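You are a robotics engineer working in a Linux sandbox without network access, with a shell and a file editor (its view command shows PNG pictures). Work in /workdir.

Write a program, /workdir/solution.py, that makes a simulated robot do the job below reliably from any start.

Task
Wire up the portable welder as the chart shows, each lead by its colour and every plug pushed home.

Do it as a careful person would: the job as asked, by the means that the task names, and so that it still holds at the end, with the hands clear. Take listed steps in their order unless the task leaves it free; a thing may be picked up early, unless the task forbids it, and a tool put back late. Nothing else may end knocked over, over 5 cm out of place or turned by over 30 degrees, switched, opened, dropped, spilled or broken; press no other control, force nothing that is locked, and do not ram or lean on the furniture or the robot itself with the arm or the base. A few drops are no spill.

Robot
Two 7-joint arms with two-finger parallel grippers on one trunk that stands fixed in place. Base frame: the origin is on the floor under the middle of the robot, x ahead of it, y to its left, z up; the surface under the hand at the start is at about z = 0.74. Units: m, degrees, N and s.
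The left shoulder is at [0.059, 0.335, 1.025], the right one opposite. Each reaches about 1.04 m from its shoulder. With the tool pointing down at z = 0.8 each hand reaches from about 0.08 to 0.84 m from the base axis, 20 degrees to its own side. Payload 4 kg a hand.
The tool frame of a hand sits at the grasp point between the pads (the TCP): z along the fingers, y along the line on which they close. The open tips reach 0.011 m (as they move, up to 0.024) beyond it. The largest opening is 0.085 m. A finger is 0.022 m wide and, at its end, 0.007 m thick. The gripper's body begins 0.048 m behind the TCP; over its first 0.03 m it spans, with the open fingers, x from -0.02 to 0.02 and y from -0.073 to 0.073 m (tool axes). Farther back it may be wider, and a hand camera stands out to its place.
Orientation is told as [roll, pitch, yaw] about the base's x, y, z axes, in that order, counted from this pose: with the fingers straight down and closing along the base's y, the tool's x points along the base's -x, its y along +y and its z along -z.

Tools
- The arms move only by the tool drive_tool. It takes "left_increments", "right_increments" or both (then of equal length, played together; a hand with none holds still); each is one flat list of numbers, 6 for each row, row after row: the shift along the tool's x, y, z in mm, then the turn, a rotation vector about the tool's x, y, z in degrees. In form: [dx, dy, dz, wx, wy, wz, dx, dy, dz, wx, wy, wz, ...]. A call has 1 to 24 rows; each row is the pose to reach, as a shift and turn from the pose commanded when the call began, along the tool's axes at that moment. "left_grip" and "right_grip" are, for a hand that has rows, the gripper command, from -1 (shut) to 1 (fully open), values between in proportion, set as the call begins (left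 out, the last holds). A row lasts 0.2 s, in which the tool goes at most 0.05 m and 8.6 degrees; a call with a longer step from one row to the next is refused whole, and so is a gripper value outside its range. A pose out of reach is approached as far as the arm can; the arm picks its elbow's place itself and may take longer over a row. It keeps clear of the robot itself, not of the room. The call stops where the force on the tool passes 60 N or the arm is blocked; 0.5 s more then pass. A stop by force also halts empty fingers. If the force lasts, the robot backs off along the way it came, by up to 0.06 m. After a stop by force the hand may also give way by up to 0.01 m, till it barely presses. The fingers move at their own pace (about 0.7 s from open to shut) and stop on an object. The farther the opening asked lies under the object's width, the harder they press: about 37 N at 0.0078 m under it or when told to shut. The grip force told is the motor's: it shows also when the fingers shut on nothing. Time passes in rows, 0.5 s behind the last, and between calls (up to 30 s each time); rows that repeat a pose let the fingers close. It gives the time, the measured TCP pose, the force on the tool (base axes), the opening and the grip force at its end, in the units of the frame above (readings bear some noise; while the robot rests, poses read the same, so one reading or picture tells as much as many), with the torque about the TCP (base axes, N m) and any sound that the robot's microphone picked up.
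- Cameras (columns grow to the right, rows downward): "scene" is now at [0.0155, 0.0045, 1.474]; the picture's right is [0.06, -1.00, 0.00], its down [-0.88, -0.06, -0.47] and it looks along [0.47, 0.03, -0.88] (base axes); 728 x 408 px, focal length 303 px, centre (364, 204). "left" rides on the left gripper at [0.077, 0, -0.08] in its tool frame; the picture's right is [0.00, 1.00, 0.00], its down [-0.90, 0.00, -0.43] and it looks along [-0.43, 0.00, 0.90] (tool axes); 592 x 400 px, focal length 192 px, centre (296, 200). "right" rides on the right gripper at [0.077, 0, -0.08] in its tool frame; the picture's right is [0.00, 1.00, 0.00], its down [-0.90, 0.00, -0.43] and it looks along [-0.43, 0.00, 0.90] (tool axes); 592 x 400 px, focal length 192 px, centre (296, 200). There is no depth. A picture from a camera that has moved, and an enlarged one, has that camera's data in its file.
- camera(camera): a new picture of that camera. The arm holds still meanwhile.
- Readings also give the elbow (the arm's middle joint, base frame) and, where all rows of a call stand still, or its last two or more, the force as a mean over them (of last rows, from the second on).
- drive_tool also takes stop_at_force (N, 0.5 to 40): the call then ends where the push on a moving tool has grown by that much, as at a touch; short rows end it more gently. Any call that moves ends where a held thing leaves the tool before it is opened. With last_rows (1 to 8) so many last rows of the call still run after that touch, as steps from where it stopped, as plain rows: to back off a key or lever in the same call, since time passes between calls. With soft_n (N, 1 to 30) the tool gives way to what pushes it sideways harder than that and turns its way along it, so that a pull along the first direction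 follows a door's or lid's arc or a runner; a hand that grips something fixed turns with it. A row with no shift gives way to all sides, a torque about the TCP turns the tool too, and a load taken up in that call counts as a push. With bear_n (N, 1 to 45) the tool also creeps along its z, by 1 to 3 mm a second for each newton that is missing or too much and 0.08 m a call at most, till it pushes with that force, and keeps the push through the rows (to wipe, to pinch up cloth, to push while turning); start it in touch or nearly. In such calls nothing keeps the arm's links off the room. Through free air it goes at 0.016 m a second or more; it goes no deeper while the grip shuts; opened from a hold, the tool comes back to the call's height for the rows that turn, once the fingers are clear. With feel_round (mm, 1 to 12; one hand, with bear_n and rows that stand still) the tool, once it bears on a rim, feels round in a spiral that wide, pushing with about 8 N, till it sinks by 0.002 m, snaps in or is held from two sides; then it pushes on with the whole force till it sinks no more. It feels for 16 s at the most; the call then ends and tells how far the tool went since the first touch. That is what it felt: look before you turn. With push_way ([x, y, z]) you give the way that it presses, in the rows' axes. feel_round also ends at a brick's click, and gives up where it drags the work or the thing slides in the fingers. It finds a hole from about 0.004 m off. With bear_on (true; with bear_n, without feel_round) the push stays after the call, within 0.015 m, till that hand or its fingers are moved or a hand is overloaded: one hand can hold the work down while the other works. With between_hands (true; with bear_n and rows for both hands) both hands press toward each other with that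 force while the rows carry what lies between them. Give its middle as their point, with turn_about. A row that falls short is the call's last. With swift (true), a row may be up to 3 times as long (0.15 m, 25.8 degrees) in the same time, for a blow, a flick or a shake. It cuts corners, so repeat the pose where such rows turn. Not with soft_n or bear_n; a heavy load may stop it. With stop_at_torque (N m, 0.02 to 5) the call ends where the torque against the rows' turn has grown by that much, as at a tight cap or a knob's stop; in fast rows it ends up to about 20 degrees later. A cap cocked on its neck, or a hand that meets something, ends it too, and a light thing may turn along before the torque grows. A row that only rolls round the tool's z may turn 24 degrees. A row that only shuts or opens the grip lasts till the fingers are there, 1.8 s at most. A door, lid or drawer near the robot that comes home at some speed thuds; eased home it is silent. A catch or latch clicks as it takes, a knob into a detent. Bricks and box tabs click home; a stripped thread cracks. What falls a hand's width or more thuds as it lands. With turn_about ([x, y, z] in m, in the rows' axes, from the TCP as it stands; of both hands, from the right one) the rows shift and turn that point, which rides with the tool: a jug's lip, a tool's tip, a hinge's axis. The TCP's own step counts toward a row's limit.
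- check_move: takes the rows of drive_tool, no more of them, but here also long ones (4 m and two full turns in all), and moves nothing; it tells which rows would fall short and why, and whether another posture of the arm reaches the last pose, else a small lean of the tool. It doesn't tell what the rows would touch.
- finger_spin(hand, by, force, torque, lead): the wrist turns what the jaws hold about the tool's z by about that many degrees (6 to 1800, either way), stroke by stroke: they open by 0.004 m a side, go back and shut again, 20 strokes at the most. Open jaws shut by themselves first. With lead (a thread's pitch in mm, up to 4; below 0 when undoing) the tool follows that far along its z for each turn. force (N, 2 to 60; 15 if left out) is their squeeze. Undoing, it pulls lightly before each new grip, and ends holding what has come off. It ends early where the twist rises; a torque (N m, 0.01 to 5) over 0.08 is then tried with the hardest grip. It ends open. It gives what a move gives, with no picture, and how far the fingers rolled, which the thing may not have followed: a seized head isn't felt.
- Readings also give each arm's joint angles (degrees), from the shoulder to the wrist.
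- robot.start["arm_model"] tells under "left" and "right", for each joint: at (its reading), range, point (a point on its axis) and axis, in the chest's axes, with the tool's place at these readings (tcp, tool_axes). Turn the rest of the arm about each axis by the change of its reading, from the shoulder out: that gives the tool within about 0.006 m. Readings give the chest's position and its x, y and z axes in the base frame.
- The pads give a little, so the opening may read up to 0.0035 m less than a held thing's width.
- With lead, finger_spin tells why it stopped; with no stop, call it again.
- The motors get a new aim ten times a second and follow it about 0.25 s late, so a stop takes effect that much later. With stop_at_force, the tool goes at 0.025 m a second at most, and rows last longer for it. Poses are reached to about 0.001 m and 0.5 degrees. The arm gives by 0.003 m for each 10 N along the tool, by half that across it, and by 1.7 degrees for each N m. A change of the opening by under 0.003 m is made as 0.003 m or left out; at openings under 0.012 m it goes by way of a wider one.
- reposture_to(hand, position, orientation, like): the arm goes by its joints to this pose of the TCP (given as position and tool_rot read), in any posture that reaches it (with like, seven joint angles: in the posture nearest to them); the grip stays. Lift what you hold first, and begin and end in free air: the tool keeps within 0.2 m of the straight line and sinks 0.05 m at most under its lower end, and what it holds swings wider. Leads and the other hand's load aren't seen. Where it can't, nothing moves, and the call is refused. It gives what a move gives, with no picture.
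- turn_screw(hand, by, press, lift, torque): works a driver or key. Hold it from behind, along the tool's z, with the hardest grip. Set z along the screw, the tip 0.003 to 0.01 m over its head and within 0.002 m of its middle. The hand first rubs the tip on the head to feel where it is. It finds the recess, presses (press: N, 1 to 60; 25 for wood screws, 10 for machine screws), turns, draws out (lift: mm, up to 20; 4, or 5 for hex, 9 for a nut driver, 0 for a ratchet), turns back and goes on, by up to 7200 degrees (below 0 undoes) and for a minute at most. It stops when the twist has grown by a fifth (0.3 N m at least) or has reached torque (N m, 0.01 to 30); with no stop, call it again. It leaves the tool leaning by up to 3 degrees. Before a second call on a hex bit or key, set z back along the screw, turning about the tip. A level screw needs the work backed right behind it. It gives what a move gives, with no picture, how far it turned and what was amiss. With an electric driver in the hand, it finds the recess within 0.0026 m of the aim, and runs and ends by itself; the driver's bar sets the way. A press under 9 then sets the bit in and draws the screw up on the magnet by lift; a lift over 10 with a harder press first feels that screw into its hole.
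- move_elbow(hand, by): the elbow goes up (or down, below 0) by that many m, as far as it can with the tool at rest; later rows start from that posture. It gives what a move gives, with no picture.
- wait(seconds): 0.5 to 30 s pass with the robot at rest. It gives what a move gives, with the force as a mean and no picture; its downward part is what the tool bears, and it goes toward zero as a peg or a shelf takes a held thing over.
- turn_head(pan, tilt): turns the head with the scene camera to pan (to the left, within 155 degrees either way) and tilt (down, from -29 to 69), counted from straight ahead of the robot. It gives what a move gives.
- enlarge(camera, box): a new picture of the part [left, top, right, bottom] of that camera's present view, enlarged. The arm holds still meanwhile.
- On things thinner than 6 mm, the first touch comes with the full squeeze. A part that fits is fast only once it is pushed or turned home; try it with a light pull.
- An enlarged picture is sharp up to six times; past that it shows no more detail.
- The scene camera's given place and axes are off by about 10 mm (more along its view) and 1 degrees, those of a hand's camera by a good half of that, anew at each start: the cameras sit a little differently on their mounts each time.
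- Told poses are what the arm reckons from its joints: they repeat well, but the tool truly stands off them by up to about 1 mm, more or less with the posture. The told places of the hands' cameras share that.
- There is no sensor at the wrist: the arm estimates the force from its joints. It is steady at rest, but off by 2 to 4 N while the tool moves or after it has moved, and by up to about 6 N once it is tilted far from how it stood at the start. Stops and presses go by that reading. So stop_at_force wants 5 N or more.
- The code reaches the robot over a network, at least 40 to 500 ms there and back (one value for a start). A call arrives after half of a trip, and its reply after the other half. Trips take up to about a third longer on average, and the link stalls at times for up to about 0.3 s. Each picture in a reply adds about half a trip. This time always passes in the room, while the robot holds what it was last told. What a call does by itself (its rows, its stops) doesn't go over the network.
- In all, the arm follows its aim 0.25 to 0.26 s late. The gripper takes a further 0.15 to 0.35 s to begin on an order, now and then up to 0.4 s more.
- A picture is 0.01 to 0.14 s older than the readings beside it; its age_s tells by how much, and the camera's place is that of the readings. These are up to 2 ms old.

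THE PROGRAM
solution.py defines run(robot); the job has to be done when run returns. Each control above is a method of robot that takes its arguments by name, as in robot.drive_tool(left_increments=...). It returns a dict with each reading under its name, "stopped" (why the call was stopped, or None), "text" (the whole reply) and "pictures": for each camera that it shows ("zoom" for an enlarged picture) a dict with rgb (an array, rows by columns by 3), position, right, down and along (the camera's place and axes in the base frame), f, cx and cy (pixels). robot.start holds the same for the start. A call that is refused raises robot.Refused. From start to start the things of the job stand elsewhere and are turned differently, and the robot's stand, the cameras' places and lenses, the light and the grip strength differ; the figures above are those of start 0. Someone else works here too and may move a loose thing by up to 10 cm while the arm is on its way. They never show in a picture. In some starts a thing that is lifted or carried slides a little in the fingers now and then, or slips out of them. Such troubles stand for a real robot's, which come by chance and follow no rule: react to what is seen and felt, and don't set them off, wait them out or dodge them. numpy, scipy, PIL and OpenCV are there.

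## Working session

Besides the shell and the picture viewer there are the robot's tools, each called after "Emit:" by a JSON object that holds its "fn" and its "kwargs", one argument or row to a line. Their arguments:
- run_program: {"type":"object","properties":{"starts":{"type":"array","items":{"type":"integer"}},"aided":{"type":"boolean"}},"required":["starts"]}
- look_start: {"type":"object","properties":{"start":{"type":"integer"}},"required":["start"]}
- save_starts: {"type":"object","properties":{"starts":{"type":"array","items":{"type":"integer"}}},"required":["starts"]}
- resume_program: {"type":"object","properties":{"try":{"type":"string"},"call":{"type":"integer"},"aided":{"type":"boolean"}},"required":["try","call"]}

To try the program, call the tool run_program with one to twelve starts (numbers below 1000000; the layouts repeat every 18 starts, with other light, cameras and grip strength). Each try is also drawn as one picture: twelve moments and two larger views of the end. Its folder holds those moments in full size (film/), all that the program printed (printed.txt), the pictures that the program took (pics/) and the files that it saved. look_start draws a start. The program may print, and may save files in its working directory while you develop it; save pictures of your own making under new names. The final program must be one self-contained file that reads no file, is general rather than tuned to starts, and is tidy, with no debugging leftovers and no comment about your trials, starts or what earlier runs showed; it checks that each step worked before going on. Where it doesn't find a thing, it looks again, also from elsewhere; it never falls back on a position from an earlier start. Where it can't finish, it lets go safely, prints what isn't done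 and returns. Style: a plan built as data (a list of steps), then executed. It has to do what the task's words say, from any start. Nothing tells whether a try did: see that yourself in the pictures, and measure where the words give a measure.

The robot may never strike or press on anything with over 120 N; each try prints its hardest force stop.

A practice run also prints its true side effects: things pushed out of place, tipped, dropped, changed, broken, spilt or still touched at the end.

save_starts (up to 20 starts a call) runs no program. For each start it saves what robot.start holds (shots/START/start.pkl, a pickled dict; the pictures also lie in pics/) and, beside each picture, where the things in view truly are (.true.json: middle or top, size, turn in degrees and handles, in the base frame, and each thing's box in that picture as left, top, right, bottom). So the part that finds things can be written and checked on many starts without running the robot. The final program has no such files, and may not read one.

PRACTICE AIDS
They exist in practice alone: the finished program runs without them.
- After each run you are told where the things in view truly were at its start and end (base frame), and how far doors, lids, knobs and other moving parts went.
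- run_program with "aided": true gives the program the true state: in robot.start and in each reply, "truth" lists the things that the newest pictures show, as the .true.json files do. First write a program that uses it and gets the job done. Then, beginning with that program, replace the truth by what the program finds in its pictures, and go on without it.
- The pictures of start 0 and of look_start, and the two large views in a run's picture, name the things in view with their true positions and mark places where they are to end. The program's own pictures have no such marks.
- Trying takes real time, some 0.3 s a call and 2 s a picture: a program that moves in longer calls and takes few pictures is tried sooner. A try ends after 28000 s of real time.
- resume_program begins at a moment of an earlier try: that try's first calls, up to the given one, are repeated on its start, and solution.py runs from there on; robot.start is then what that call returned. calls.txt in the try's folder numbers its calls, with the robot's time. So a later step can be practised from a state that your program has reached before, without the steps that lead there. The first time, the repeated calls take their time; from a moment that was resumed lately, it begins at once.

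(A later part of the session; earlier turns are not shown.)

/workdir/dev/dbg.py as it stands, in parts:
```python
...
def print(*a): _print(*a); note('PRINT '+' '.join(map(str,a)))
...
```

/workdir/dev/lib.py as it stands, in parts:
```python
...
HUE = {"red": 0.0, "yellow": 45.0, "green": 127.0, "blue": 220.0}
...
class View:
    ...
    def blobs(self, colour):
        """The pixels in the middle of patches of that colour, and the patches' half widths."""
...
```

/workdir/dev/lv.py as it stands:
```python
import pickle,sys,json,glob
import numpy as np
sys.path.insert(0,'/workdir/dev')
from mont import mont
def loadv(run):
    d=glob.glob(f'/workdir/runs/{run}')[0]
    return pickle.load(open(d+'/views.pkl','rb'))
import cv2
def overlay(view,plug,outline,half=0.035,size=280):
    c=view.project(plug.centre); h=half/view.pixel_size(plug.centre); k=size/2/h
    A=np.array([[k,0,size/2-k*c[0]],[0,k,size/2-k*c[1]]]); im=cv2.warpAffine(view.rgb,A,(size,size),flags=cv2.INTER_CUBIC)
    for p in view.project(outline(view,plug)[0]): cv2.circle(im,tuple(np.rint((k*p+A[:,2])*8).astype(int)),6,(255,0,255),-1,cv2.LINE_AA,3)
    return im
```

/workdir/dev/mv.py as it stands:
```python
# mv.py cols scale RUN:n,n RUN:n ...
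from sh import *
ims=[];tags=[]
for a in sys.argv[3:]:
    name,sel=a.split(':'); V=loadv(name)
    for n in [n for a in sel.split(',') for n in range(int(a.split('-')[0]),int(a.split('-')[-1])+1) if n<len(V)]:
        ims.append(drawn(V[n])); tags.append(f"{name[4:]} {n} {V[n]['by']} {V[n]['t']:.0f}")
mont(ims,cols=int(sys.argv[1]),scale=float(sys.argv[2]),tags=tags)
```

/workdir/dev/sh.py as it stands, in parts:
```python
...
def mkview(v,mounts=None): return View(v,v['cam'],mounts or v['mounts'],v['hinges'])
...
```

View /workdir/runs/048_start38/pics/057_zoom.png

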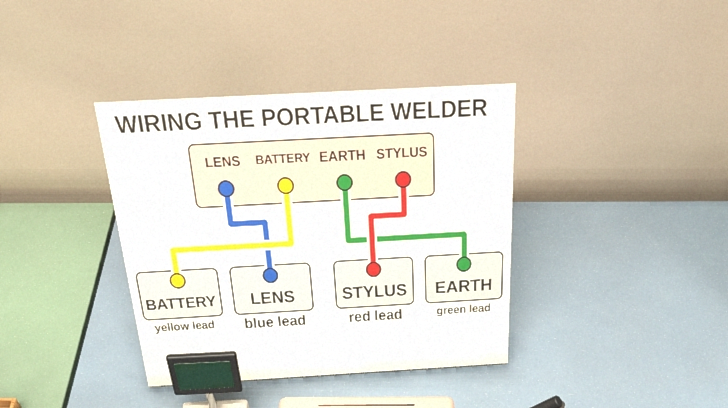

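```bash
cd /workdir/dev; sed -n 1,339p p1.py
```

```text
"""Wire up the portable welder: both plugs of each lead go into the sockets that the chart gives for its colour.

A plug is taken from above, across its body, and turned pin down so that the hand's camera looks
over it at the socket. The cameras are first calibrated on the sockets themselves.
"""
from contextlib import suppress
from dataclasses import dataclass
from itertools import combinations, islice, permutations, product

import cv2
import numpy as np
from scipy.ndimage import gaussian_filter
from scipy.optimize import least_squares, linear_sum_assignment
from scipy.spatial.distance import cdist
from scipy.spatial.transform import Rotation as Rot

UP = np.array([0.0, 0.0, 1.0])
TOOL_DOWN = np.diag([-1.0, 1.0, -1.0])
HANDS = ("left", "right")
SIDE = {"left": 1.0, "right": -1.0}
ROUGH_TABLE = 0.74
rad = np.radians

# Plugs: a cylindrical body with a tapered boot behind it and a pin in front.
BODY_R, BODY_L, ROUNDING, PIN_R = 0.00685, 0.028, 0.001, 0.0029
BOOT_L, BOOT_R = 0.010, (0.004, 0.0027)
CORD_L, CORD_R, CORD_STEP = 0.42, 0.002, 0.006
PIN_L = {"battery": 0.0095, "lens": 0.0095, "stylus": 0.0297, "earth": 0.0297}
HUE = {"red": 0.0, "yellow": 45.0, "green": 127.0, "blue": 220.0}

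# Devices: the sockets' height, and blocks (front, back, right, left, height) about the sockets' middle.
# The welder's further blocks are its knob and the chart that stands behind it.
SOCKET_HEIGHT = {"welder": 0.0728, "battery": 0.0506, "lens": 0.0288, "stylus": 0.0408, "earth": 0.0408}
SOCKET_PITCH = 0.042
HOLE, WASHER = (0.0015, 0.0058), (0.008, 0.012)
CHART_DEVICES = ("battery", "lens", "stylus", "earth")
BLOCKS = {
    "welder": [(-0.028, 0.083, -0.092, 0.092, 0.072), (-0.042, 0.0, -0.066, -0.034, 0.048), (0.135, 0.30, -0.22, 0.22, 0.27)],
    "battery": [(-0.025, 0.086, -0.036, 0.036, 0.050)],
    "lens": [(-0.025, 0.086, -0.036, 0.036, 0.028), (0.045, 0.090, -0.038, 0.038, 0.110)],
    "stylus": [(-0.025, 0.086, -0.036, 0.036, 0.040), (0.035, 0.088, -0.038, 0.038, 0.115)],
    "earth": [(-0.026, 0.085, -0.036, 0.036, 0.014), (-0.020, 0.020, -0.020, 0.020, 0.040)],
}

# The hand, in its tool frame: how far the pads reach and half their width; the arm's resting posture.
PAD_END, PAD_HALF = 0.024, 0.011
LIFT, CLEAR, PUSH, TUG, ATTEMPTS = 0.09, 0.33, 26, 8, 8
ROLLS = (0, 8, -8, 16, -16, 30, -30, 50, -50, 75, -75, 105, -105, 140, -140, 180)
BEARINGS = rad(np.arange(0, 360, 15))
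TRUNK_GAP = 0.12
PARKED = rad([-36, 10, 0, 90, -8, 85, -52])

# How far a camera's place and turn, and the readings of the joints that carry it, may be off.
MOUNT_SPREAD = np.repeat([0.010, 0.015, 0.002], [3, 3, 7])
# From where each hand looks at the welder to calibrate its camera: offset, camera azimuth and tilt.
CALIBRATION_POSES = [((-0.03, 0, 0.17), 90, 0), ((-0.09, 0, 0.16), 0, 0), ((-0.03, 0, 0.16), -80, 0), ((-0.13, 0, 0.11), -20, 45)]


class Trouble(Exception):
    """A step could not be done this time."""


# ---------------------------------------------------------------- geometry

def unit(v):
    return v / np.maximum(np.linalg.norm(v, axis=-1, keepdims=True), 1e-12)


def level(azimuth):
    return np.array([np.cos(azimuth), np.sin(azimuth), 0.0])


def turn(rotvec):
    return Rot.from_rotvec(rotvec).as_matrix()


def tool_axes(camera_azimuth, tilt=0.0):
    """The fingers point down, tilted toward the side on which the camera rides (degrees)."""
    way, tilt = level(rad(camera_azimuth)), rad(tilt)
    x, z = np.cos(tilt) * way + np.sin(tilt) * UP, np.sin(tilt) * way - np.cos(tilt) * UP
    return np.stack([x, np.cross(z, x), z], 1)


def between(a, b, step, swing):
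    """Poses from a (left out) to b, at most step metres and swing degrees apart."""
    spin = Rot.from_matrix(a[1].T @ b[1]).as_rotvec()
    count = int(np.ceil(max(np.linalg.norm(b[0] - a[0]) / step, np.linalg.norm(spin) / rad(swing), 1e-6)))
    return [(a[0] + (b[0] - a[0]) * t, a[1] @ turn(spin * t)) for t in np.arange(1, count + 1) / count]


def plane_grid(centre, half_x, half_y, step):
    x, y = (np.arange(-round(h / step), round(h / step) + 1) * step for h in (half_x, half_y))
    x, y = np.meshgrid(x, y, indexing="ij")
    return np.stack([x, y, 0 * x], -1) + centre


def set_right(pose, hinges, offsets):
    """A told pose, corrected for small offsets in the readings of the joints whose points and axes are hinges."""
    points, axes = hinges
    return pose[0] + offsets @ np.cross(axes, pose[0] - points), turn(offsets @ axes) @ pose[1]


class Chain:
    """Forward and inverse kinematics of one arm, for many postures at once."""

    def __init__(self, model, chest):
        self.at = rad(model["at"])
        self.low, self.high = rad(model["range"]).T
        self.points, self.axes = np.array(model["point"]) + chest, unit(np.array(model["axis"], float))
        self.tcp = np.array(model["tcp"]) + chest
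        self.tool = Rot.from_matrix(np.array(model["tool_axes"]).T).as_matrix()

    def forward(self, q):
        rot, shift, points, axes = np.tile(np.eye(3), (len(q), 1, 1)), np.zeros((len(q), 3)), [], []
        for i, (point, axis) in enumerate(zip(self.points, self.axes)):
            points.append(rot @ point + shift)
            axes.append(rot @ axis)
            rot = rot @ turn((q[:, i] - self.at[i])[:, None] * axis)
            shift = points[-1] - rot @ point
        return rot @ self.tcp + shift, rot @ self.tool, np.stack(points, 1), np.stack(axes, 1)

    def solve(self, q, position, axes, rounds=30):
        """Postures near q that reach the pose, how far each misses it, and the places of their joints.

        Like the robot, it takes the shortest way and swings the elbow only to keep it off the trunk.
        """
        for _ in range(rounds + 1):
            tcp, rot, points, ways = self.forward(q)
            miss = np.concatenate([position - tcp, 0.3 * Rot.from_matrix(axes @ rot.transpose(0, 2, 1)).as_rotvec()], 1)
            jac = np.concatenate([np.cross(ways, tcp[:, None] - points), 0.3 * ways], 2)
            inverse = jac @ np.linalg.inv(jac.transpose(0, 2, 1) @ jac + 1e-4 * np.eye(6))
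            step, elbow = (inverse @ miss[..., None])[..., 0], points[:, 3] * [1, 1, 0]
            outward = (np.cross(ways, points[:, 3:4] - points) @ unit(elbow)[..., None])[..., 0] * (np.arange(7) < 3)
            swing = outward - (inverse @ (jac.transpose(0, 2, 1) @ outward[..., None]))[..., 0]
            lack = np.maximum(TRUNK_GAP - np.linalg.norm(elbow, axis=1) - (outward * step).sum(1), 0)
            step += swing * (lack / ((swing * outward).sum(1) + 1e-3))[:, None]
            q = np.clip(q + step * np.minimum(1, 0.4 / (np.abs(step).max(1, keepdims=True) + 1e-9)), self.low, self.high)
        return q, np.linalg.norm(miss, axis=1), points

    def margin(self, q):
        return np.degrees(np.minimum(q - self.low, self.high - q).min(-1))


# ---------------------------------------------------------------- pictures

class View:
    """One picture. Its camera's pose is the told one, corrected by that camera's entry in mounts.

    A mount is the camera's shift and turn in its own axes, and the offsets of the joints that carry it.
    """

    def __init__(self, picture, camera, mounts, hinges=np.zeros((2, 7, 3))):
        self.rgb, self.camera, self.mounts, self.hinges = picture["rgb"], camera, mounts, hinges
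        self.f, self.centre = picture["f"], np.array([picture["cx"], picture["cy"]]) - 0.5
        axes = np.stack([picture[k] for k in ("right", "down", "along")], 1)
        self.told = np.array(picture["position"]), Rot.from_matrix(axes).as_matrix()
        self.maps, self.last = {}, (None, None)

    def pose(self, mount=None):
        mount = self.mounts[self.camera] if mount is None else mount
        if mount is not self.last[0]:
            place, axes = set_right(self.told, self.hinges, mount[6:])
            self.last = mount, (place + axes @ mount[:3], axes @ turn(mount[3:6]))
        return self.last[1]

    def project(self, points, mount=None):
        place, axes = self.pose(mount)
        local = (points - place) @ axes
        return self.centre + self.f * local[..., :2] / np.maximum(local[..., 2:], 1e-3)

    def ray(self, pixels):
        place, axes = self.pose()
        flat = (np.asarray(pixels, float) - self.centre) / self.f
        return place, unit(np.concatenate([flat, np.ones_like(flat[..., :1])], -1) @ axes.T)

    def at_height(self, pixels, z):
        place, way = self.ray(pixels)
        return place + way * (z - place[2]) / np.minimum(way[..., 2:], -1e-3)

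    def pixel_size(self, point):
        place, axes = self.pose()
        return max((point - place) @ axes[:, 2], 1e-3) / self.f

    def inside(self, pixels):
        return np.all((pixels >= 0) & (pixels <= np.array(self.rgb.shape[1::-1]) - 1), -1)

    def read(self, pixels, image=None):
        image = self.rgb.astype(np.float32) if image is None else image
        flat = np.clip(pixels, -1, 2000).astype(np.float32).reshape(-1, pixels.shape[-2], 2)
        values = cv2.remap(image, flat, None, cv2.INTER_LINEAR, borderMode=cv2.BORDER_REPLICATE)
        return values.reshape(pixels.shape[:-1] + image.shape[2:])

    def likeness(self, colour):
        """For each pixel, from 0 to 1, how much it looks like that lead's plastic."""
        if colour not in self.maps:
            smooth = cv2.GaussianBlur(self.rgb.astype(np.float32), (0, 0), 0.7)
            hue, saturation, value = cv2.split(cv2.cvtColor(smooth, cv2.COLOR_RGB2HSV))
            off = np.abs((hue - HUE[colour] + 180) % 360 - 180) / (24.0 if colour in ("green", "blue") else 12.0)
            self.maps[colour] = (np.clip(2.0 - 1.5 * off, 0, 1) * np.clip((saturation - 0.33) / 0.14, 0, 1)
                                 * np.clip((saturation * value - 10) / 10, 0, 1))
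        return self.maps[colour]

    def strands(self, colour):
        """For each pixel, from 0 to 1, how much of a thin cord of that colour lies over its background."""
        if ("strands", colour) not in self.maps:
            pure = unit(cv2.cvtColor(np.float32([[[HUE[colour], 0.8, 1]]]), cv2.COLOR_HSV2RGB))
            ground = unit(cv2.medianBlur(self.rgb, 21) + np.float32(20))
            seen = unit(cv2.GaussianBlur(self.rgb + np.float32(20), (0, 0), 0.9))
            seen, pure = (part - ground * (part * ground).sum(-1, keepdims=True) for part in (seen, pure))
            share = (seen * pure).sum(-1) / ((pure * pure).sum(-1) + 0.01)
            tint = np.clip(((unit(seen) * unit(pure)).sum(-1) - 0.75) / 0.15, 0, 1)
            self.maps["strands", colour] = (np.tanh(4 * np.maximum(share - 0.03, 0)) * tint).astype(np.float32)
        return self.maps["strands", colour]

    def edges(self, blur):
        """The picture's edges, each as a vector at twice its normal's angle: thinned and then spread, or with no blur as they are."""
        if blur not in self.maps:
            gy, gx = np.gradient(cv2.GaussianBlur(np.log(self.rgb.astype(np.float32) + 50), (0, 0), 1.2), axis=(0, 1))
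            double = ((gx + 1j * gy) ** 2).sum(-1)
            size, angle = np.sqrt(np.abs(double)).astype(np.float32), np.angle(double) / 2
            pixels, normals = np.dstack(np.indices(size.shape)[::-1]), np.dstack([np.cos(angle), np.sin(angle)])
            ahead, behind = self.read(pixels + normals, size), self.read(pixels - normals, size)
            if blur:
                strength = 2.5 * blur * (size >= np.maximum(ahead, behind)) * np.clip((size - 0.008) / 0.035, 0, 1)
            else:
                strength = size / (0.02 + cv2.dilate(size, np.ones((5, 5))))
            field = strength[..., None] * np.dstack([np.cos(2 * angle), np.sin(2 * angle)])
            self.maps[blur] = gaussian_filter(field, (blur, blur, 0)).astype(np.float32)
        return self.maps[blur]

    def sample(self, image, points):
        """An image's values where the points in space are seen; zero outside the picture."""
        pixels = np.rint(self.project(points)).astype(int)
        inside = self.inside(pixels)
        pixels[~inside] = 0
        return image[pixels[..., 1], pixels[..., 0]] * inside

    def coloured(self, points, colour):
        return self.sample(self.likeness(colour), points)

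    def blobs(self, colour):
        """The pixels in the middle of patches of that colour, and the patches' half widths."""
        mask = cv2.morphologyEx((self.likeness(colour) > 0.5).astype(np.uint8), cv2.MORPH_CLOSE, np.ones((3, 3)))
        width = cv2.GaussianBlur(cv2.distanceTransform(mask, cv2.DIST_L2, 5), (0, 0), 1.2)
        rows, columns = np.nonzero((width == cv2.dilate(width, np.ones((9, 9)))) & (width > 1.5))
        order = np.argsort(-width[rows, columns])
        return np.stack([columns, rows], 1)[order].astype(float), width[rows, columns][order]


# ---------------------------------------------------------------- sockets

def ring_peaks(view, centre, half_x, half_y, count):
    """The likeliest places, on the level plane through centre, of a washer with a hole in its middle."""
    step = 0.0007
    grid = plane_grid(centre, half_x + 0.014, half_y + 0.014, step)
    pixels = view.project(grid)
    image = cv2.GaussianBlur(np.log(view.read(pixels) + 25), (0, 0), 1.0)
    gx, gy = np.gradient(image, axis=(0, 1))
    parts = [(gx * gx - gy * gy).sum(-1), (2 * gx * gy).sum(-1), (gx * gx + gy * gy).sum(-1)]
    parts = [p / np.sqrt(parts[2] + 1e-4) for p in parts]
    x, y = np.mgrid[-18:19, -18:19] * step
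    radius, angle = np.hypot(x, y), 2 * np.arctan2(y, x)
    score = 0
    for low, high in ((0.002, 0.0055), (0.0085, 0.0118)):
        band = (radius > low) & (radius < high)
        cos, sin, total = (cv2.filter2D(p, -1, (band * k / band.sum()).astype(np.float32))
                           for p, k in zip(parts, (np.cos(angle), np.sin(angle), 1.0)))
        score = score + (cos + sin) / (total + 0.015)
    score = score * cv2.erode(view.inside(pixels).astype(np.uint8), np.ones((31, 31)), borderValue=0)
    rows, columns = np.nonzero((score == cv2.dilate(score, np.ones((21, 21)))) & (score > 0.45))
    return [grid[rows[i], columns[i]] for i in np.argsort(-score[rows, columns])[:count]]


def ring_centre(view, guess, bands=(HOLE, WASHER)):
    """The exact middle of a socket near guess, or None where the pattern in these bands is not concentric."""
    centre = np.array(guess, float)
    for sharpness in (1, 3, 5, 7):
        grid = plane_grid(centre, 0.0135, 0.0135, 0.00025)
        image = cv2.GaussianBlur(np.log(view.read(view.project(grid)) + 25), (0, 0), 1.0)
        gx, gy = np.gradient(image, axis=(0, 1))
        dx, dy = (grid - centre)[..., 0], (grid - centre)[..., 1]
        radius = np.hypot(dx, dy) + 1e-9
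        radial, energy = (gx * dx[..., None] + gy * dy[..., None]) / radius[..., None], gx * gx + gy * gy + 1e-12
        weight = ((radius > bands[0][0]) & (radius < bands[-1][1]))[..., None] * (radial ** 2 / energy) ** sharpness
        xx, xy, yy = (weight * gy * gy).sum(-1), -(weight * gx * gy).sum(-1), (weight * gx * gx).sum(-1)
        normal = np.array([[xx.sum(), xy.sum()], [xy.sum(), yy.sum()]]) + 1e-12 * np.eye(2)
        centre[:2] += np.linalg.solve(normal, [(xx * dx + xy * dy).sum(), (xy * dx + yy * dy).sum()])
    bins = (radius / 0.0004).astype(int)
    sizes = np.maximum(np.bincount(bins.ravel()), 1)
    profile = np.stack([np.bincount(bins.ravel(), radial[..., k].ravel()) / sizes for k in range(3)], -1)
    rings = [(radius > inner) & (radius < outer) for inner, outer in bands]
    shares = [(profile[bins[ring]] ** 2).sum() / energy[ring].sum() for ring in rings]
    return centre if min(shares) > 0.2 and np.mean(shares) > 0.43 else None


def find_sockets(view, centre, half_x, half_y, count=14):
    found = (ring_centre(view, guess) for guess in ring_peaks(view, centre, half_x, half_y, count))
    return [place for place in found if place is not None]


def socket_row(places):
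    """Four of the places that stand in a line at the welder's pitch, from left to right, or None."""
    for first in places:
        for last in places:
            if first[1] > last[1] and abs(np.linalg.norm(last - first) / (3 * SOCKET_PITCH) - 1) < 0.12:
                wanted = np.linspace(first, last, 4)
                row = np.array([min(places, key=lambda p: np.linalg.norm(p - w)) for w in wanted])
                if np.abs(row - wanted).max() < 0.003:
                    return row
    return None


def adjust(mounts, points, sightings):
    """Fit the cameras' mounts (in place) and the points to sightings (view, point's index, pixel).

    Gives the points and by how much each sighting misses, in metres.
    """
    cameras = list(mounts)
    groups = {}
    for number, (view, _, _) in enumerate(sightings):
        groups.setdefault(view, []).append(number)
    index, pixels = np.array([s[1] for s in sightings]), np.array([s[2] for s in sightings])
    sizes = np.array([view.pixel_size(points[i]) for view, i, _ in sightings])[:, None]

    def split(x):
        return x[:-points.size].reshape(len(cameras), -1), x[-points.size:].reshape(-1, 3)

    def residuals(x):
        (trial, places), seen = split(x), np.zeros_like(pixels)
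        for view, numbers in groups.items():
            seen[numbers] = view.project(places[index[numbers]], trial[cameras.index(view.camera)])
        return np.concatenate([((seen - pixels) * sizes).ravel() / 0.0003, (trial / MOUNT_SPREAD).ravel(),
                               (places - points).ravel() / 0.03])

    start = np.concatenate([np.ravel([mounts[c] for c in cameras]), points.ravel()])
    fit = least_squares(residuals, start, loss="soft_l1", x_scale=0.001)
    fitted, places = split(fit.x)
    mounts.update(zip(cameras, fitted))
    return places, np.linalg.norm(fit.fun[:pixels.size].reshape(-1, 2), axis=1) * 0.0003
```

```bash
cd /workdir/dev; cat sh.py; cat dbg.py; cat off.py; cat res.py; cat x9.py; ls ../shots | wc -l
```

```text
# usage: sh.py RUN numbers(a-b,c) cols scale  -> views with overlays
from lv import *
exec(open('/workdir/dev/lib.py').read())
PIN=dict(red=.03,green=.03,blue=.0095,yellow=.0095)
def mkview(v,mounts=None): return View(v,v['cam'],mounts or v['mounts'],v['hinges'])
def pose_of(v,mounts=None):
    seat=v['seat'][v['cam']]; w=mkview(v,mounts); P,R=set_right(w.told,w.hinges,w.mounts[v['cam']][6:]); axes=R@seat[1].T; return P-axes@seat[0],axes
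def drawn(v):
    w=mkview(v); im=v['rgb'].copy()
    for tag,p in v.get('show',[]):
        if p:
            for q in w.project(outline(w,p[1][None],p[2][None],plug_shape(PIN[p[0]] if tag=='held' else None))[0][0]): cv2.circle(im,tuple(np.rint(q*8).astype(int)),10,(255,0,255),-1,cv2.LINE_AA,3)
    if v['by']=='survey' and 0:
        pass
    return im
if __name__=='__main__':
    V=loadv(sys.argv[1]); ns=[n for a in sys.argv[2].split(',') for n in range(int(a.split('-')[0]),int(a.split('-')[-1])+1) if n<len(V)]
    mont([drawn(V[n]) for n in ns],cols=int(sys.argv[3]),scale=float(sys.argv[4]),tags=[f"{n} {V[n]['by']}" for n in ns])


import pickle as _pk, sys as _sys, traceback as _tb
_V=[];_SH=[];_LOG=open('log.txt','w');_RIG=[]
_look=Rig.look
def _look2(self,camera,point,focal):
    got={}
    class _R:
        def __getattr__(_,k): return getattr(rb,k)
        def enlarge(_,**k): got['r']=rb.enlarge(**k); return got['r']
    rb=self.robot; self.robot=_R()
    try: v=_look(self,camera,point,focal)
    finally: self.robot=rb
    v.number=len(_V)
    _V.append(dict(rgb=v.rgb,cam=camera,f=v.f,cx=v.centre[0]+.5,cy=v.centre[1]+.5,position=v.told[0],right=v.told[1][:,0],down=v.told[1][:,1],along=v.told[1][:,2],hinges=v.hinges,point=np.array(point),by=_sys._getframe(1).f_code.co_name,t=self.state['time_s'],mounts={k:m.copy() for k,m in self.mounts.items()},state={k:x for k,x in self.state.items() if k not in('pictures','arm_model','text')},seat={k:a.seat for k,a in self.arms.items()},bench=_bench(),truth=got['r'].get('truth')))
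    return v
Rig.look=_look2
_JOB=[]
_ji=Job.__init__
def _ji2(self,robot): _ji(self,robot); _JOB.append(self)
Job.__init__=_ji2
def _bench():
    b=_JOB[-1].bench if _JOB else None
    return b and dict(table=b.table,sockets=dict(b.sockets),yaws=dict(b.yaws),filled=dict(b.filled),loose=[(p.colour,p.centre,p.way) for p in b.loose])
def _f(x):
    if isinstance(x,np.ndarray) and x.ndim: return '['+' '.join(_f(y) for y in x)+']'
    if isinstance(x,(float,np.floating,np.ndarray)): return ('%.3f' if abs(x)<1 else '%.1f' if abs(x)<30 else '%.0f')%x
    return str(x)
def note(tag,show=None,peek=None,**k):
    if peek:
        r=peek.rig; p=peek.pose[0]+peek.pose[1]@[-0.02,0,0.022]; tag+=f' #{len(_V)}'
        r.look(peek.name,p,420); r.look('left' if peek.name=='right' else 'right',p,1150)
    if show:
        v,p=show; _V[v.number].setdefault('show',[]).append((tag,p and (p.colour,p.centre,p.way))); tag+=f' #{v.number}'
    _LOG.write(f"{_JOB[-1].rig.state['time_s']:.0f} {tag} "+' '.join(f'{a}={_f(b)}' for a,b in k.items())+'\n'); _LOG.flush()
_print=print
def print(*a): _print(*a); note('PRINT '+' '.join(map(str,a)))
_run=run
def run(robot):
    try: _run(robot)
    except Exception: _LOG.write(_tb.format_exc()); raise
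    finally: _pk.dump(_V,open('views.pkl','wb')); _LOG.flush()
_CL=open('calls.log','w'); _call=Rig.call; _N=[0]
def _call2(self,tool,**k):
    hand=k.get('hand') or ('left' if 'left_increments' in k else 'right'); a=self.arms[hand]; p0,R0=a.pose
    st=_call(self,tool,**k); s=self.state; fr=_sys._getframe(1); names=[]
    while fr and len(names)<5: names.append(fr.f_code.co_name); fr=fr.f_back
    by=[n for n in names if n not in('move','go','shift','reposture')][0]
    inc=np.array(k.get(hand+'_increments',[0]*6)).reshape(-1,6)
    _CL.write(f"{s['time_s']:.1f} {by} {tool[:5]} {hand[0]} n{len(inc)} cmd={_f(np.round(R0@inc[-1,:3],1))} got={_f(np.round(1000*(a.pose[0]-p0),1))} F={s[hand+'_ft_force']} T={s[hand+'_wrist_torque']} w={1000*s[hand+'_gripper_width']:.1f} p={_f(a.pose[0])} q={_f(np.degrees(a.joints))} {s.get('heard','')} {(st or '')[:90]}\n".replace('00 ',' ').replace('00]',']')); _CL.flush()
    return st
Rig.call=_call2

# offline helpers: bench + arms from a saved survey
import sys,time
from sh import *
class FakeArm:
    def __init__(s,st,name):
        s.name,s.side=name,SIDE[name]; s.chain=Chain(st['arm_model'][name],np.array(st['chest position'])); s.shoulder=s.chain.points[1]
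def survey_of(name,k,refind=False):
    V=loadv(name); S=[i for i,v in enumerate(V) if v['by']=='survey' and v['cam']=='scene']; i=S[int(k)]
    views=[mkview(v) for v in V[i:i+3]]; b0=V[i]['bench']; b=Bench(b0['table'],dict(b0['sockets']),dict(b0['yaws'])); b.filled=dict(b0['filled'])
    if refind:
        for d in BLOCKS:
            t=time.time(); old=b.middle(d),b.yaws[d]
            if find_again(views,b,d) or time.time()-t>0.8: print('   ',name,k,d,'moved',(1000*(b.middle(d)-old[0])).round(1),np.degrees(b.yaws[d]-old[1]).round(1),f'{time.time()-t:.1f}s')
    for colour in HUE:
        seated=[b.seated(s,colour) for s,o in b.filled.items() if o==colour]
        loose=find_plugs(views,colour,b.table,seated)[:2-len(seated)] if len(seated)<2 else []
        b.loose+=loose; b.cords[colour]=[trace_cord(views,p,b.table) for p in seated+loose]
    st=pickle.load(open(f"../shots/{int(name.split('start')[1])%18}/start.pkl",'rb'))
    return views,b,[FakeArm(st,h) for h in HANDS],len(S)

# practice harness: rebuild the job's state from a saved survey, for resume_program
def revive(robot,name,k,survey=True):
    V=_pk.load(open(f'/workdir/runs/{name}/views.pkl','rb')); i=[i for i,v in enumerate(V) if v['by']=='survey' and v['cam']=='scene'][k]
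    now=robot.start
    class P:
        start=_pk.load(open(f"/workdir/shots/{int(name.split('start')[1])%18}/start.pkl",'rb'))
        def __getattr__(s,a): return getattr(robot,a)
    job=Job(P()); rig=job.rig; rig.mounts.update(V[i]['mounts'])
    for h,a in rig.arms.items(): a.seat=V[i]['seat'][h]
    rig.state=robot.wait(seconds=0.5); rig.scene=robot.camera(camera='scene')['pictures']['scene']
    b0=V[i]['bench']; job.bench=Bench(b0['table'],dict(b0['sockets']),dict(b0['yaws'])); job.bench.filled=dict(b0['filled'])
    job.chart={'blue':(0,'lens'),'yellow':(1,'battery'),'green':(2,'earth'),'red':(3,'stylus')}
    if survey: job.survey()
    return job
def _run(robot):
    job=revive(robot,'042_start31',7)
    _print(job.bench.filled)
    perform(job,('connect','blue'))
    print(job.left_undone())
18
```

```bash
cd /workdir/dev; cat > t50.py <<'E'
from sh import *
V=loadv('048_start38'); vs=[v for v in V if v['by']=='read_chart']
w=mkview(vs[0])
for c in HUE:
    p,wd=w.blobs(c); print(c,[(int(a),int(b),round(float(x),1)) for (a,b),x in zip(p[:8],wd)])
for p in [(286,185),(177,280),(288,220),(230,246),(226,188),(344,183),(403,179),(250,195),(300,310),(600,100)]:
    px=cv2.GaussianBlur(w.rgb.astype(np.float32),(0,0),.7)[p[1],p[0]]; print(p,px.round(),cv2.cvtColor(px[None,None],cv2.COLOR_RGB2HSV).round(2))
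E
python3 t50.py; cat p2.py
```

```text
red [(403, 179, 6.1), (373, 269, 5.6), (402, 213, 2.3), (372, 217, 2.2), (384, 215, 2.1), (371, 228, 2.1), (371, 229, 2.1), (383, 215, 2.1)]
yellow []
green [(344, 182, 5.3), (463, 264, 4.5), (463, 235, 1.5)]
blue [(226, 188, 5.3), (270, 275, 5.0), (264, 223, 1.8), (231, 223, 1.7)]
(286, 185) [254. 255.  63.] [[[ 60.09   0.75 254.6 ]]]
(177, 280) [254. 249.  55.] [[[ 58.4    0.78 254.36]]]
(288, 220) [254. 254.  75.] [[[ 60.05   0.71 254.43]]]
(230, 246) [253. 251.  73.] [[[ 59.47   0.71 253.02]]]
(226, 188) [ 90. 139. 229.] [[[218.88   0.61 229.31]]]
(344, 183) [ 90. 189.  95.] [[[123.36   0.53 188.87]]]
(403, 179) [255.  80.  73.] [[[  2.31   0.71 254.61]]]
(250, 195) [255. 255. 226.] [[[6.0110e+01 1.1000e-01 2.5498e+02]]]
(300, 310) [193. 191. 176.] [[[5.3230e+01 9.0000e-02 1.9337e+02]]]
(600, 100) [218. 198. 173.] [[[3.3720e+01 2.0000e-01 2.1773e+02]]]


# ---------------------------------------------------------------- plugs

FRONT = 15


@dataclass
class Plug:
    """The middle of a plug's body and the way that its pin points."""
    colour: str
    centre: np.ndarray
    way: np.ndarray

    def at(self, along):
        return self.centre + np.multiply.outer(along, self.way)

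    def seen_from(self, pose):
        return Plug(self.colour, (self.centre - pose[0]) @ pose[1], self.way @ pose[1])

    def carried_to(self, pose):
        return Plug(self.colour, pose[0] + pose[1] @ self.centre, pose[1] @ self.way)


def across(way):
    """Two unit vectors at right angles to way and to each other; the first is level."""
    first = unit(np.cross(way, UP) + [0.0, 1e-9, 0.0])
    return first, np.cross(way, first)


def resemblance(view, colour, centres, ways):
    """For many poses, how well a plug's body and boot would explain the picture: up to 1."""
    sight = unit(centres - view.pose()[0])
    side = unit(np.cross(ways, sight))
    ahead, end_on = np.cross(sight, side), np.abs((ways * sight).sum(-1))[:, None]
    half, cap = BODY_L / 2 * np.sqrt(1.0001 - end_on ** 2), BODY_R * end_on

    def mean(spots):
        """Each spot: so many half lengths, end caps and millimetres ahead, and so many millimetres aside."""
        halves, caps, more, aside = np.array(spots).T
        along = halves * half + caps * cap + 0.001 * more
        points = centres[:, None] + along[..., None] * ahead[:, None] + 0.001 * aside[:, None] * side[:, None]
        return view.coloured(points, colour).mean(1)

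    body = mean([(s, 0.6 * s, -2 * s, t) for s in (-1, -0.4, 0.4, 1) for t in (-4.8, 0, 4.8)])
    boot = mean([(-1, -1, more, 0) for more in (-1, -4, -7)])
    beside = np.sort([mean([(s, 0, 0, t) for s in (-0.9, 0, 0.9)]) for t in (-10, 10)], axis=0)
    before = mean([(1, 1, 3, 0), (1, 0.7, 3, -5), (1, 0.7, 3, 5)])
    behind = mean([(-1, -0.5, -4, t) for t in (-6.5, 6.5)])
    return body * (0.7 + 0.3 * boot) - 0.8 * beside[0] - 0.2 * beside[1] - 0.7 * before - 0.4 * behind


def agreement(views, colour, centres, ways):
    """The resemblance over several pictures; the best two count most, as others may be blocked."""
    scores = -np.sort(-np.clip([resemblance(view, colour, centres, ways) for view in views], 0, 1), axis=0)
    return scores[0] if len(views) == 1 else (scores[0] + scores[1]) / 2 + 0.25 * scores[2:3].sum(0)


def search_pose(views, plug, reach, swing, settle):
    """The pose near that of plug which agrees best with the pictures, and its score.

    settle turns tried centres and ways into possible ones, and gives a bonus for each.
    """
    random, centres, ways = np.random.default_rng(0), plug.centre[None], plug.way[None]
    for shrink, count in ((1.0, 2000), (0.5, 800), (0.25, 600), (0.12, 400)):
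        parents = random.integers(len(centres), size=count)
        centres, ways, bonus = settle(centres[parents] + random.normal(0, reach * shrink, (count, 3)),
                                      unit(ways[parents] + random.normal(0, min(swing, 0.6) * shrink if shrink < 1 else swing, (count, 3))))
        scores = agreement(views, plug.colour, centres, ways)
        best = np.argsort(-scores - bonus)[:20]
        centres, ways = centres[best], ways[best]
    return Plug(plug.colour, centres[0], ways[0]), scores[best[0]] + min(bonus[best[0]], 0)


def in_the_open(table, others):
    """For search_pose: no plug is inside the table or another plug, and many lie flat."""
    def settle(centres, ways):
        flat = (np.arange(len(ways)) % 2 == 0) & (centres[:, 2] < table + 0.018)
        ways[flat] = unit(ways[flat] * [1, 1, 0])
        lowest = table + BODY_L / 2 * np.abs(ways[:, 2]) + BODY_R * np.sqrt(1.0001 - ways[:, 2] ** 2)
        centres[:, 2] = np.where(flat, lowest, np.maximum(centres[:, 2], lowest))
        taken = np.reshape([other.at(np.linspace(-0.012, 0.012, 7)) for other in others], (-1, 3))
        gaps = [cdist(centres + along * ways, taken).min(1, initial=1) for along in (-0.008, 0, 0.008)]
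        return centres, ways, 0.05 * flat - 150 * np.maximum(0.0125 - np.min(gaps, axis=0), 0)
    return settle


def plug_shape(pin=None):
    """The edges by which a plug is known: arcs (place, radius, rounding, angles) and flanks (places, radii).

    Without a pin it is the coloured part's outline, of which the first FRONT points are the body's front.
    With a pin's length it is what the hand's camera sees of a plug between the pads.
    """
    back, boot = -BODY_L / 2, np.linspace(0.6, 0.95, 3)
    arcs = [(BODY_L / 2 - ROUNDING, BODY_R, ROUNDING, np.linspace(20, 160, FRONT))]
    flanks = [(back - BOOT_L * boot, np.interp(boot, (0, 1), BOOT_R))]
    if pin is None:
        return (arcs + [(back + ROUNDING, BODY_R, ROUNDING, -np.r_[10:41:10, 140:171:10])],
                flanks + [(np.linspace(-0.012, 0.012, 10), np.full(10, BODY_R))])
    arcs += [(back + ROUNDING, BODY_R, ROUNDING, -np.r_[30:51:10, 130:151:10]),
             (back, BOOT_R[0], 0.0, np.linspace(20, 160, 6)), (back - BOOT_L, BOOT_R[1], 0.0, np.linspace(20, 160, 6))]
    if pin > BODY_L:
        arcs.append((BODY_L / 2 + pin - ROUNDING, PIN_R, ROUNDING, np.linspace(45, 135, 7)))
    return arcs, flanks + [(np.linspace(0.009, 0.013, 5), np.full(5, BODY_R))]


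def outline(view, centres, ways, shape):
    """For many poses, points on the edges of the plug's shape and their outward normals in the picture."""
    (eye, axes), centres, ways = view.pose(), centres[:, None], ways[:, None]
    side = unit(np.cross(ways, centres - eye))
    near, points, normals = np.cross(ways, side), [], []
    for along, radius, rounding, degrees in shape[0]:
        middle, angles = centres + along * ways, rad(degrees)[:, None]
        radial = np.cos(angles) * side + np.sin(angles) * near * np.sign(((middle - eye) * ways).sum(-1, keepdims=True))
        ring = middle + (radius - rounding) * radial
        out = unit(np.cross(np.cross(ways, radial), ring - eye))
        normals.append(out * np.sign((out * radial).sum(-1, keepdims=True)))
        points.append(ring + rounding * normals[-1])
    for (along, radii), sign in product(shape[1], (-1, 1)):
        lean = np.clip(radii[:, None] / np.abs(((centres - eye) * near).sum(-1, keepdims=True)), 0, 0.9)
        out = sign * np.sqrt(1 - lean ** 2) * side + lean * near
        points.append(centres + along[:, None] * ways + radii[:, None] * out)
        normals.append(out - np.polyfit(along, radii, 1)[0] * ways)
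    return np.concatenate(points, 1), unit(np.concatenate(normals, 1) @ axes[:, :2])


def edge_support(view, centres, ways, shape, blur):
    """For many poses, the share of the shape's edges that run along edges in the picture."""
    points, normals = outline(view, centres, ways, shape)
    field = view.read(view.project(points), view.edges(blur))
    along = (field[..., 0] + 1j * field[..., 1]) * (normals[..., 0] - 1j * normals[..., 1]) ** 2
    return np.minimum(along.real, 1).mean(1)


def edge_offsets(view, colour, pixels, normals, reach):
    """How far along each normal the plug's edge lies, in pixels, and whether there is one.

    The front arc mirrors its surroundings, so it need not show the plug's colour.
    """
    steps = np.arange(-round(2 * reach) - 6, round(2 * reach) + 7) / 2
    lines = pixels[:, None] + steps[:, None] * normals[:, None]
    profile, like = view.read(lines), view.read(lines, view.likeness(colour))
    slope = np.linalg.norm(profile[:, 7:-5] - profile[:, 5:-7], axis=-1)
    outside = np.minimum(like[:, 12:], like[:, 9:-3])
    drop = np.clip(np.maximum(like[:, :-12], like[:, 3:-9]) - outside, 0, 1)
    drop[:FRONT] = np.maximum(drop, 0.6 * (1 - outside))[:FRONT]
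    merit = slope * drop * np.exp(-0.5 * (steps[6:-6] / reach) ** 2)
    rows, best = np.arange(len(lines)), np.clip(merit.argmax(1), 1, slope.shape[1] - 2)
    low, middle, high = (slope[rows, best + k] for k in (-1, 0, 1))
    between_steps = np.clip(0.5 * (high - low) / np.maximum(2 * middle - low - high, 1e-3), -1, 1)
    return steps[6:-6][best] + between_steps / 2, (drop[rows, best] > 0.35) & (middle > 4) & view.inside(pixels)


def fit_plug(views, plug, spread, expected=None, reach=0.004):
    """Fit the plug's outline to the edges in the pictures. Gives it, and each picture's share of matched outline.

    spread, in the base frame, is how far the centre and the way may stray from the expected plug: two 3 x 3
    matrices that turn a difference into standard deviations.
    """
    expected = expected or plug
    for reach in np.geomspace(reach, 0.0006, 7):
        swings = np.array(across(plug.way))
        rows = [np.c_[spread[0], np.zeros((3, 2))], np.c_[np.zeros((3, 3)), spread[1] @ np.cross(swings, plug.way).T]]
        misses, shares = [spread[0] @ (expected.centre - plug.centre), spread[1] @ (expected.way - plug.way)], []
        for view in views:
            points, normals = (part[0] for part in outline(view, plug.centre[None], plug.way[None], plug_shape()))
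            pixels, size = view.project(points), view.pixel_size(plug.centre)
            offsets, found = edge_offsets(view, plug.colour, pixels, normals, max(reach / size, 1.5))
            moves = list(np.eye(3)) + [np.cross(swing, points - plug.centre) for swing in swings]
            slopes = np.stack([((view.project(points + 1e-5 * m) - pixels) * normals).sum(1) / 1e-5 for m in moves], 1)
            weight = found / (1 + (offsets / max(0.4 * reach / size, 0.8)) ** 2) / (1.0 + 0.0002 / size)
            rows.append(slopes * weight[:, None])
            misses.append(offsets * weight)
            shares.append(np.mean(found & (np.abs(offsets) < 0.8 + 0.0004 / size)))
        step = np.linalg.lstsq(np.concatenate(rows), np.concatenate(misses), rcond=None)[0]
        plug = Plug(plug.colour, plug.centre + step[:3], turn(step[3:] @ swings) @ plug.way)
    return plug, np.array(shares)


def fit_held(view, pose, held, pin):
    """The pose between the pads, in the tool frame, of a plug last known as held; and how well it fits."""
    random, slant, shape = np.random.default_rng(0), np.arctan2(-held.way[0], held.way[2]), plug_shape(pin)
    sight = unit((held.centre - (view.pose()[0] - pose[0]) @ pose[1]) * [1, 0, 1])
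    basis, best = np.array([np.cross(sight, [0, 1, 0]), [0, 1, 0], sight]), np.zeros((1, 5))
    stages = [(1, 5, 6000), (0.4, 5, 3000), (0.2, 2.5, 2000), (0.08, 2.5, 1500)] + [(0.03, 0, 800)] * 4
    for shrink, blur, count in stages:
        noise = random.normal(size=(count, 5)) * shrink * [0.005, 0.001, 0.004, 0.4, 0.08]
        one, other = best[random.integers(len(best), size=(2, count))]
        tried = one + noise + (blur == 0) * random.normal(size=(count, 1)) * (one - other)
        centres = pose[0] + (held.centre + tried[:, :3] @ basis) @ pose[1].T
        ways = unit(np.c_[-np.sin(slant + tried[:, 3]), held.way[1] + tried[:, 4], np.cos(slant + tried[:, 3])]) @ pose[1].T
        support = edge_support(view, centres, ways, shape, blur)
        coloured = 0.5 * resemblance(view, held.colour, centres, ways) if blur else 0
        order = np.argsort(0.004 * np.log1p((tried / [0.003, 0.002, 0.002, 0.15, 0.02]) ** 2).sum(1) - support - coloured)[:40]
        best = tried[order]
    return Plug(held.colour, centres[order[0]], ways[order[0]]).seen_from(pose), support[order[0]]


def in_line(view, a, b):
    return np.linalg.norm(view.project(a.centre) - view.project(b.centre)) * view.pixel_size(a.centre) < 0.009


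def find_plugs(views, colour, table, known=()):
    """The plugs of that colour, other than the known ones, that two pictures or more show; the clearest first."""
    heights, spots = table + BODY_R + np.arange(0, 0.14, 0.003), []
    for view in views:
        for pixel, width in zip(*view.blobs(colour)):
            line = view.at_height(pixel, heights[:, None])
            if 0.0033 < width * view.pixel_size(line[0]) < 0.016:
                cross = 0.003 * np.vstack([np.eye(3), -np.eye(3)])
                votes = sum(v.coloured(line[:, None] + cross, colour).mean(1) for v in views if v is not view)
                best = np.argmax(votes - 2 * (heights - table))
                if votes[best] > 0.6 and all(np.linalg.norm(line[best] - spot) > 0.005 for _, spot in spots):
                    spots.append((votes[best], line[best]))
    found = list(known)

    def search(spot, reach):
        return search_pose(views, Plug(colour, spot, UP), reach, 9.0, in_the_open(table, found))

    rough, tried = [search(spot, 0.006) for _, spot in sorted(spots, key=lambda s: -s[0])[:16]], [plug.centre for plug in known]
    while rough and len(found) < 2:
        plug, score = rough.pop(np.argmax([score for _, score in rough]))
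        if score > 0.55 and all(np.linalg.norm(plug.centre - centre) > 0.011 for centre in tried):
            tried.append(plug.centre)
            near = [view for view in views if resemblance(view, colour, plug.centre[None], plug.way[None])[0] > 0.2
                    and not any(in_line(view, plug, other) for other in found)]
            plug, shares = fit_plug(near, plug, spread=(np.eye(3) / 0.002, np.eye(3) / 0.1))
            if np.sort(shares)[-2:].sum() > 1.0:
                found.append(plug)
                rough = [(other, score) for other, score in rough if np.linalg.norm(other.centre - plug.centre) > 0.02]
                rough += [search(plug.centre + side * 0.015 * across(plug.way)[0], 0.008) for side in (-1, 1)]
    return found[len(known):]
```

```bash
cd /workdir/dev; awk '$1>345 && $1<380' ../runs/048_start31/calls.log | cut -c1-260; grep -n "60 N\|force on" ../runs/048_start31/calls.log | cut -c1-330; python3 mv.py 3 0.7 048_start31:48-50,58-60
```

```text
345.9 carry drive r n16 cmd=[50 114 -1.8] got=[50 114 -2.0] F=[-0.1, 1.0, -2.5] T=[-0.03, -0.27, -0.28] w=14.0 p=[0.422 0.219 0.858] q=[64 49 -15.3 95 92 49 -129]  
349.8 find_socket drive r n9 cmd=[36 64 -18.6] got=[35 64 -18.6] F=[0.7, -0.2, -4.7] T=[0.2, -0.5, -0.31] w=14.0 p=[0.457 0.283 0.839] q=[78 70 -1.3 84 113 71 -155]  
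352.8 line_up drive r n5 cmd=[0.7 -0.1 -13.9] got=[0.5 0.3 -13.5] F=[0.3, -0.1, -2.9] T=[0.19, -0.36, -0.32] w=14.0 p=[0.458 0.284 0.826] q=[78 72 -1.3 83 113 71 -156]  
356.1 press drive r n12 cmd=[0.0 0.0 0.0] got=[3.9 1.2 -21.6] F=[-3.1, -4.1, 21.7] T=[0.13, -0.86, -0.7] w=13.7 p=[0.462 0.285 0.804] q=[78 76 -0.4 80 114 73 -158]  
358.1 press drive r n6 cmd=[0.0 0.0 0.0] got=[0.4 -0.0 0.5] F=[2.8, 4.0, 1.8] T=[0.24, -0.82, -0.47] w=13.7 p=[0.462 0.285 0.805] q=[78 75 -0.8 81 114 72 -157]  
361.6 push_in drive r n7 cmd=[0.0 0.0 40] got=[-2.4 -1.3 34] F=[-0.3, 0.6, -5.6] T=[0.19, -0.78, -0.46] w=13.7 p=[0.460 0.283 0.839] q=[77 70 -1.7 84 113 70 -155]  
363.2 put_back drive r n4 cmd=[0.0 0.0 60] got=[0.3 -0.2 60] F=[0.2, 0.6, -3.4] T=[0.12, -0.48, -0.37] w=13.7 p=[0.460 0.283 0.899] q=[77 63 -2.5 87 112 69 -150]  
366.9 put_back drive r n14 cmd=[-88 -178 -39] got=[-87 -178 -39] F=[-0.3, 1.3, 0.4] T=[-0.06, 0.01, 0.11] w=13.7 p=[0.373 0.105 0.860] q=[43 57 -36 60 32 88 -64]  
368.5 put_back drive r n4 cmd=[-0.8 -0.3 -59] got=[-0.7 -1.1 -59] F=[-0.2, 1.0, -0.8] T=[0.0, 0.17, 0.07] w=13.7 p=[0.372 0.104 0.8] q=[43 62 -35 64 35 82 -66]  
371.3 put_back drive r n10 cmd=[-0.2 0.7 -29.1] got=[0.0 1.3 -28.7] F=[-0.8, -0.1, 0.6] T=[0.15, -0.05, 0.07] w=13.7 p=[0.372 0.106 0.772] q=[43 64 -34 64 35 79 -67]  
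373.0 put_back drive r n2 cmd=[0.0 0.0 0.0] got=[0.0 -0.1 0.1] F=[-0.3, -0.3, -0.6] T=[0.14, 0.07, 0.03] w=30.5 p=[0.372 0.106 0.772] q=[43 64 -34 65 35 78 -67]  
377.1 withdraw drive r n15 cmd=[1.1 5.7 299] got=[0.9 6.6 299] F=[0.9, 0.2, -0.6] T=[0.0, 0.14, 0.03] w=30.5 p=[0.373 0.112 1.1] q=[43 45 -40 43 28.8 107 -58]  
151:542.8 shut_on drive r n2 cmd=[0.0 0.0 0.0] got=[5.4 -2.8 0.1] F=[0.3, 0.8, -0.5] T=[0.01, -0.05, 0.02] w=13.7 p=[0.404 0.116 0.767] q=[24.6 75 -72 74 69 81 -28.1]  stopped in row 1 (right hand): the force on the tool passed its limit at 60 N (the reading
```

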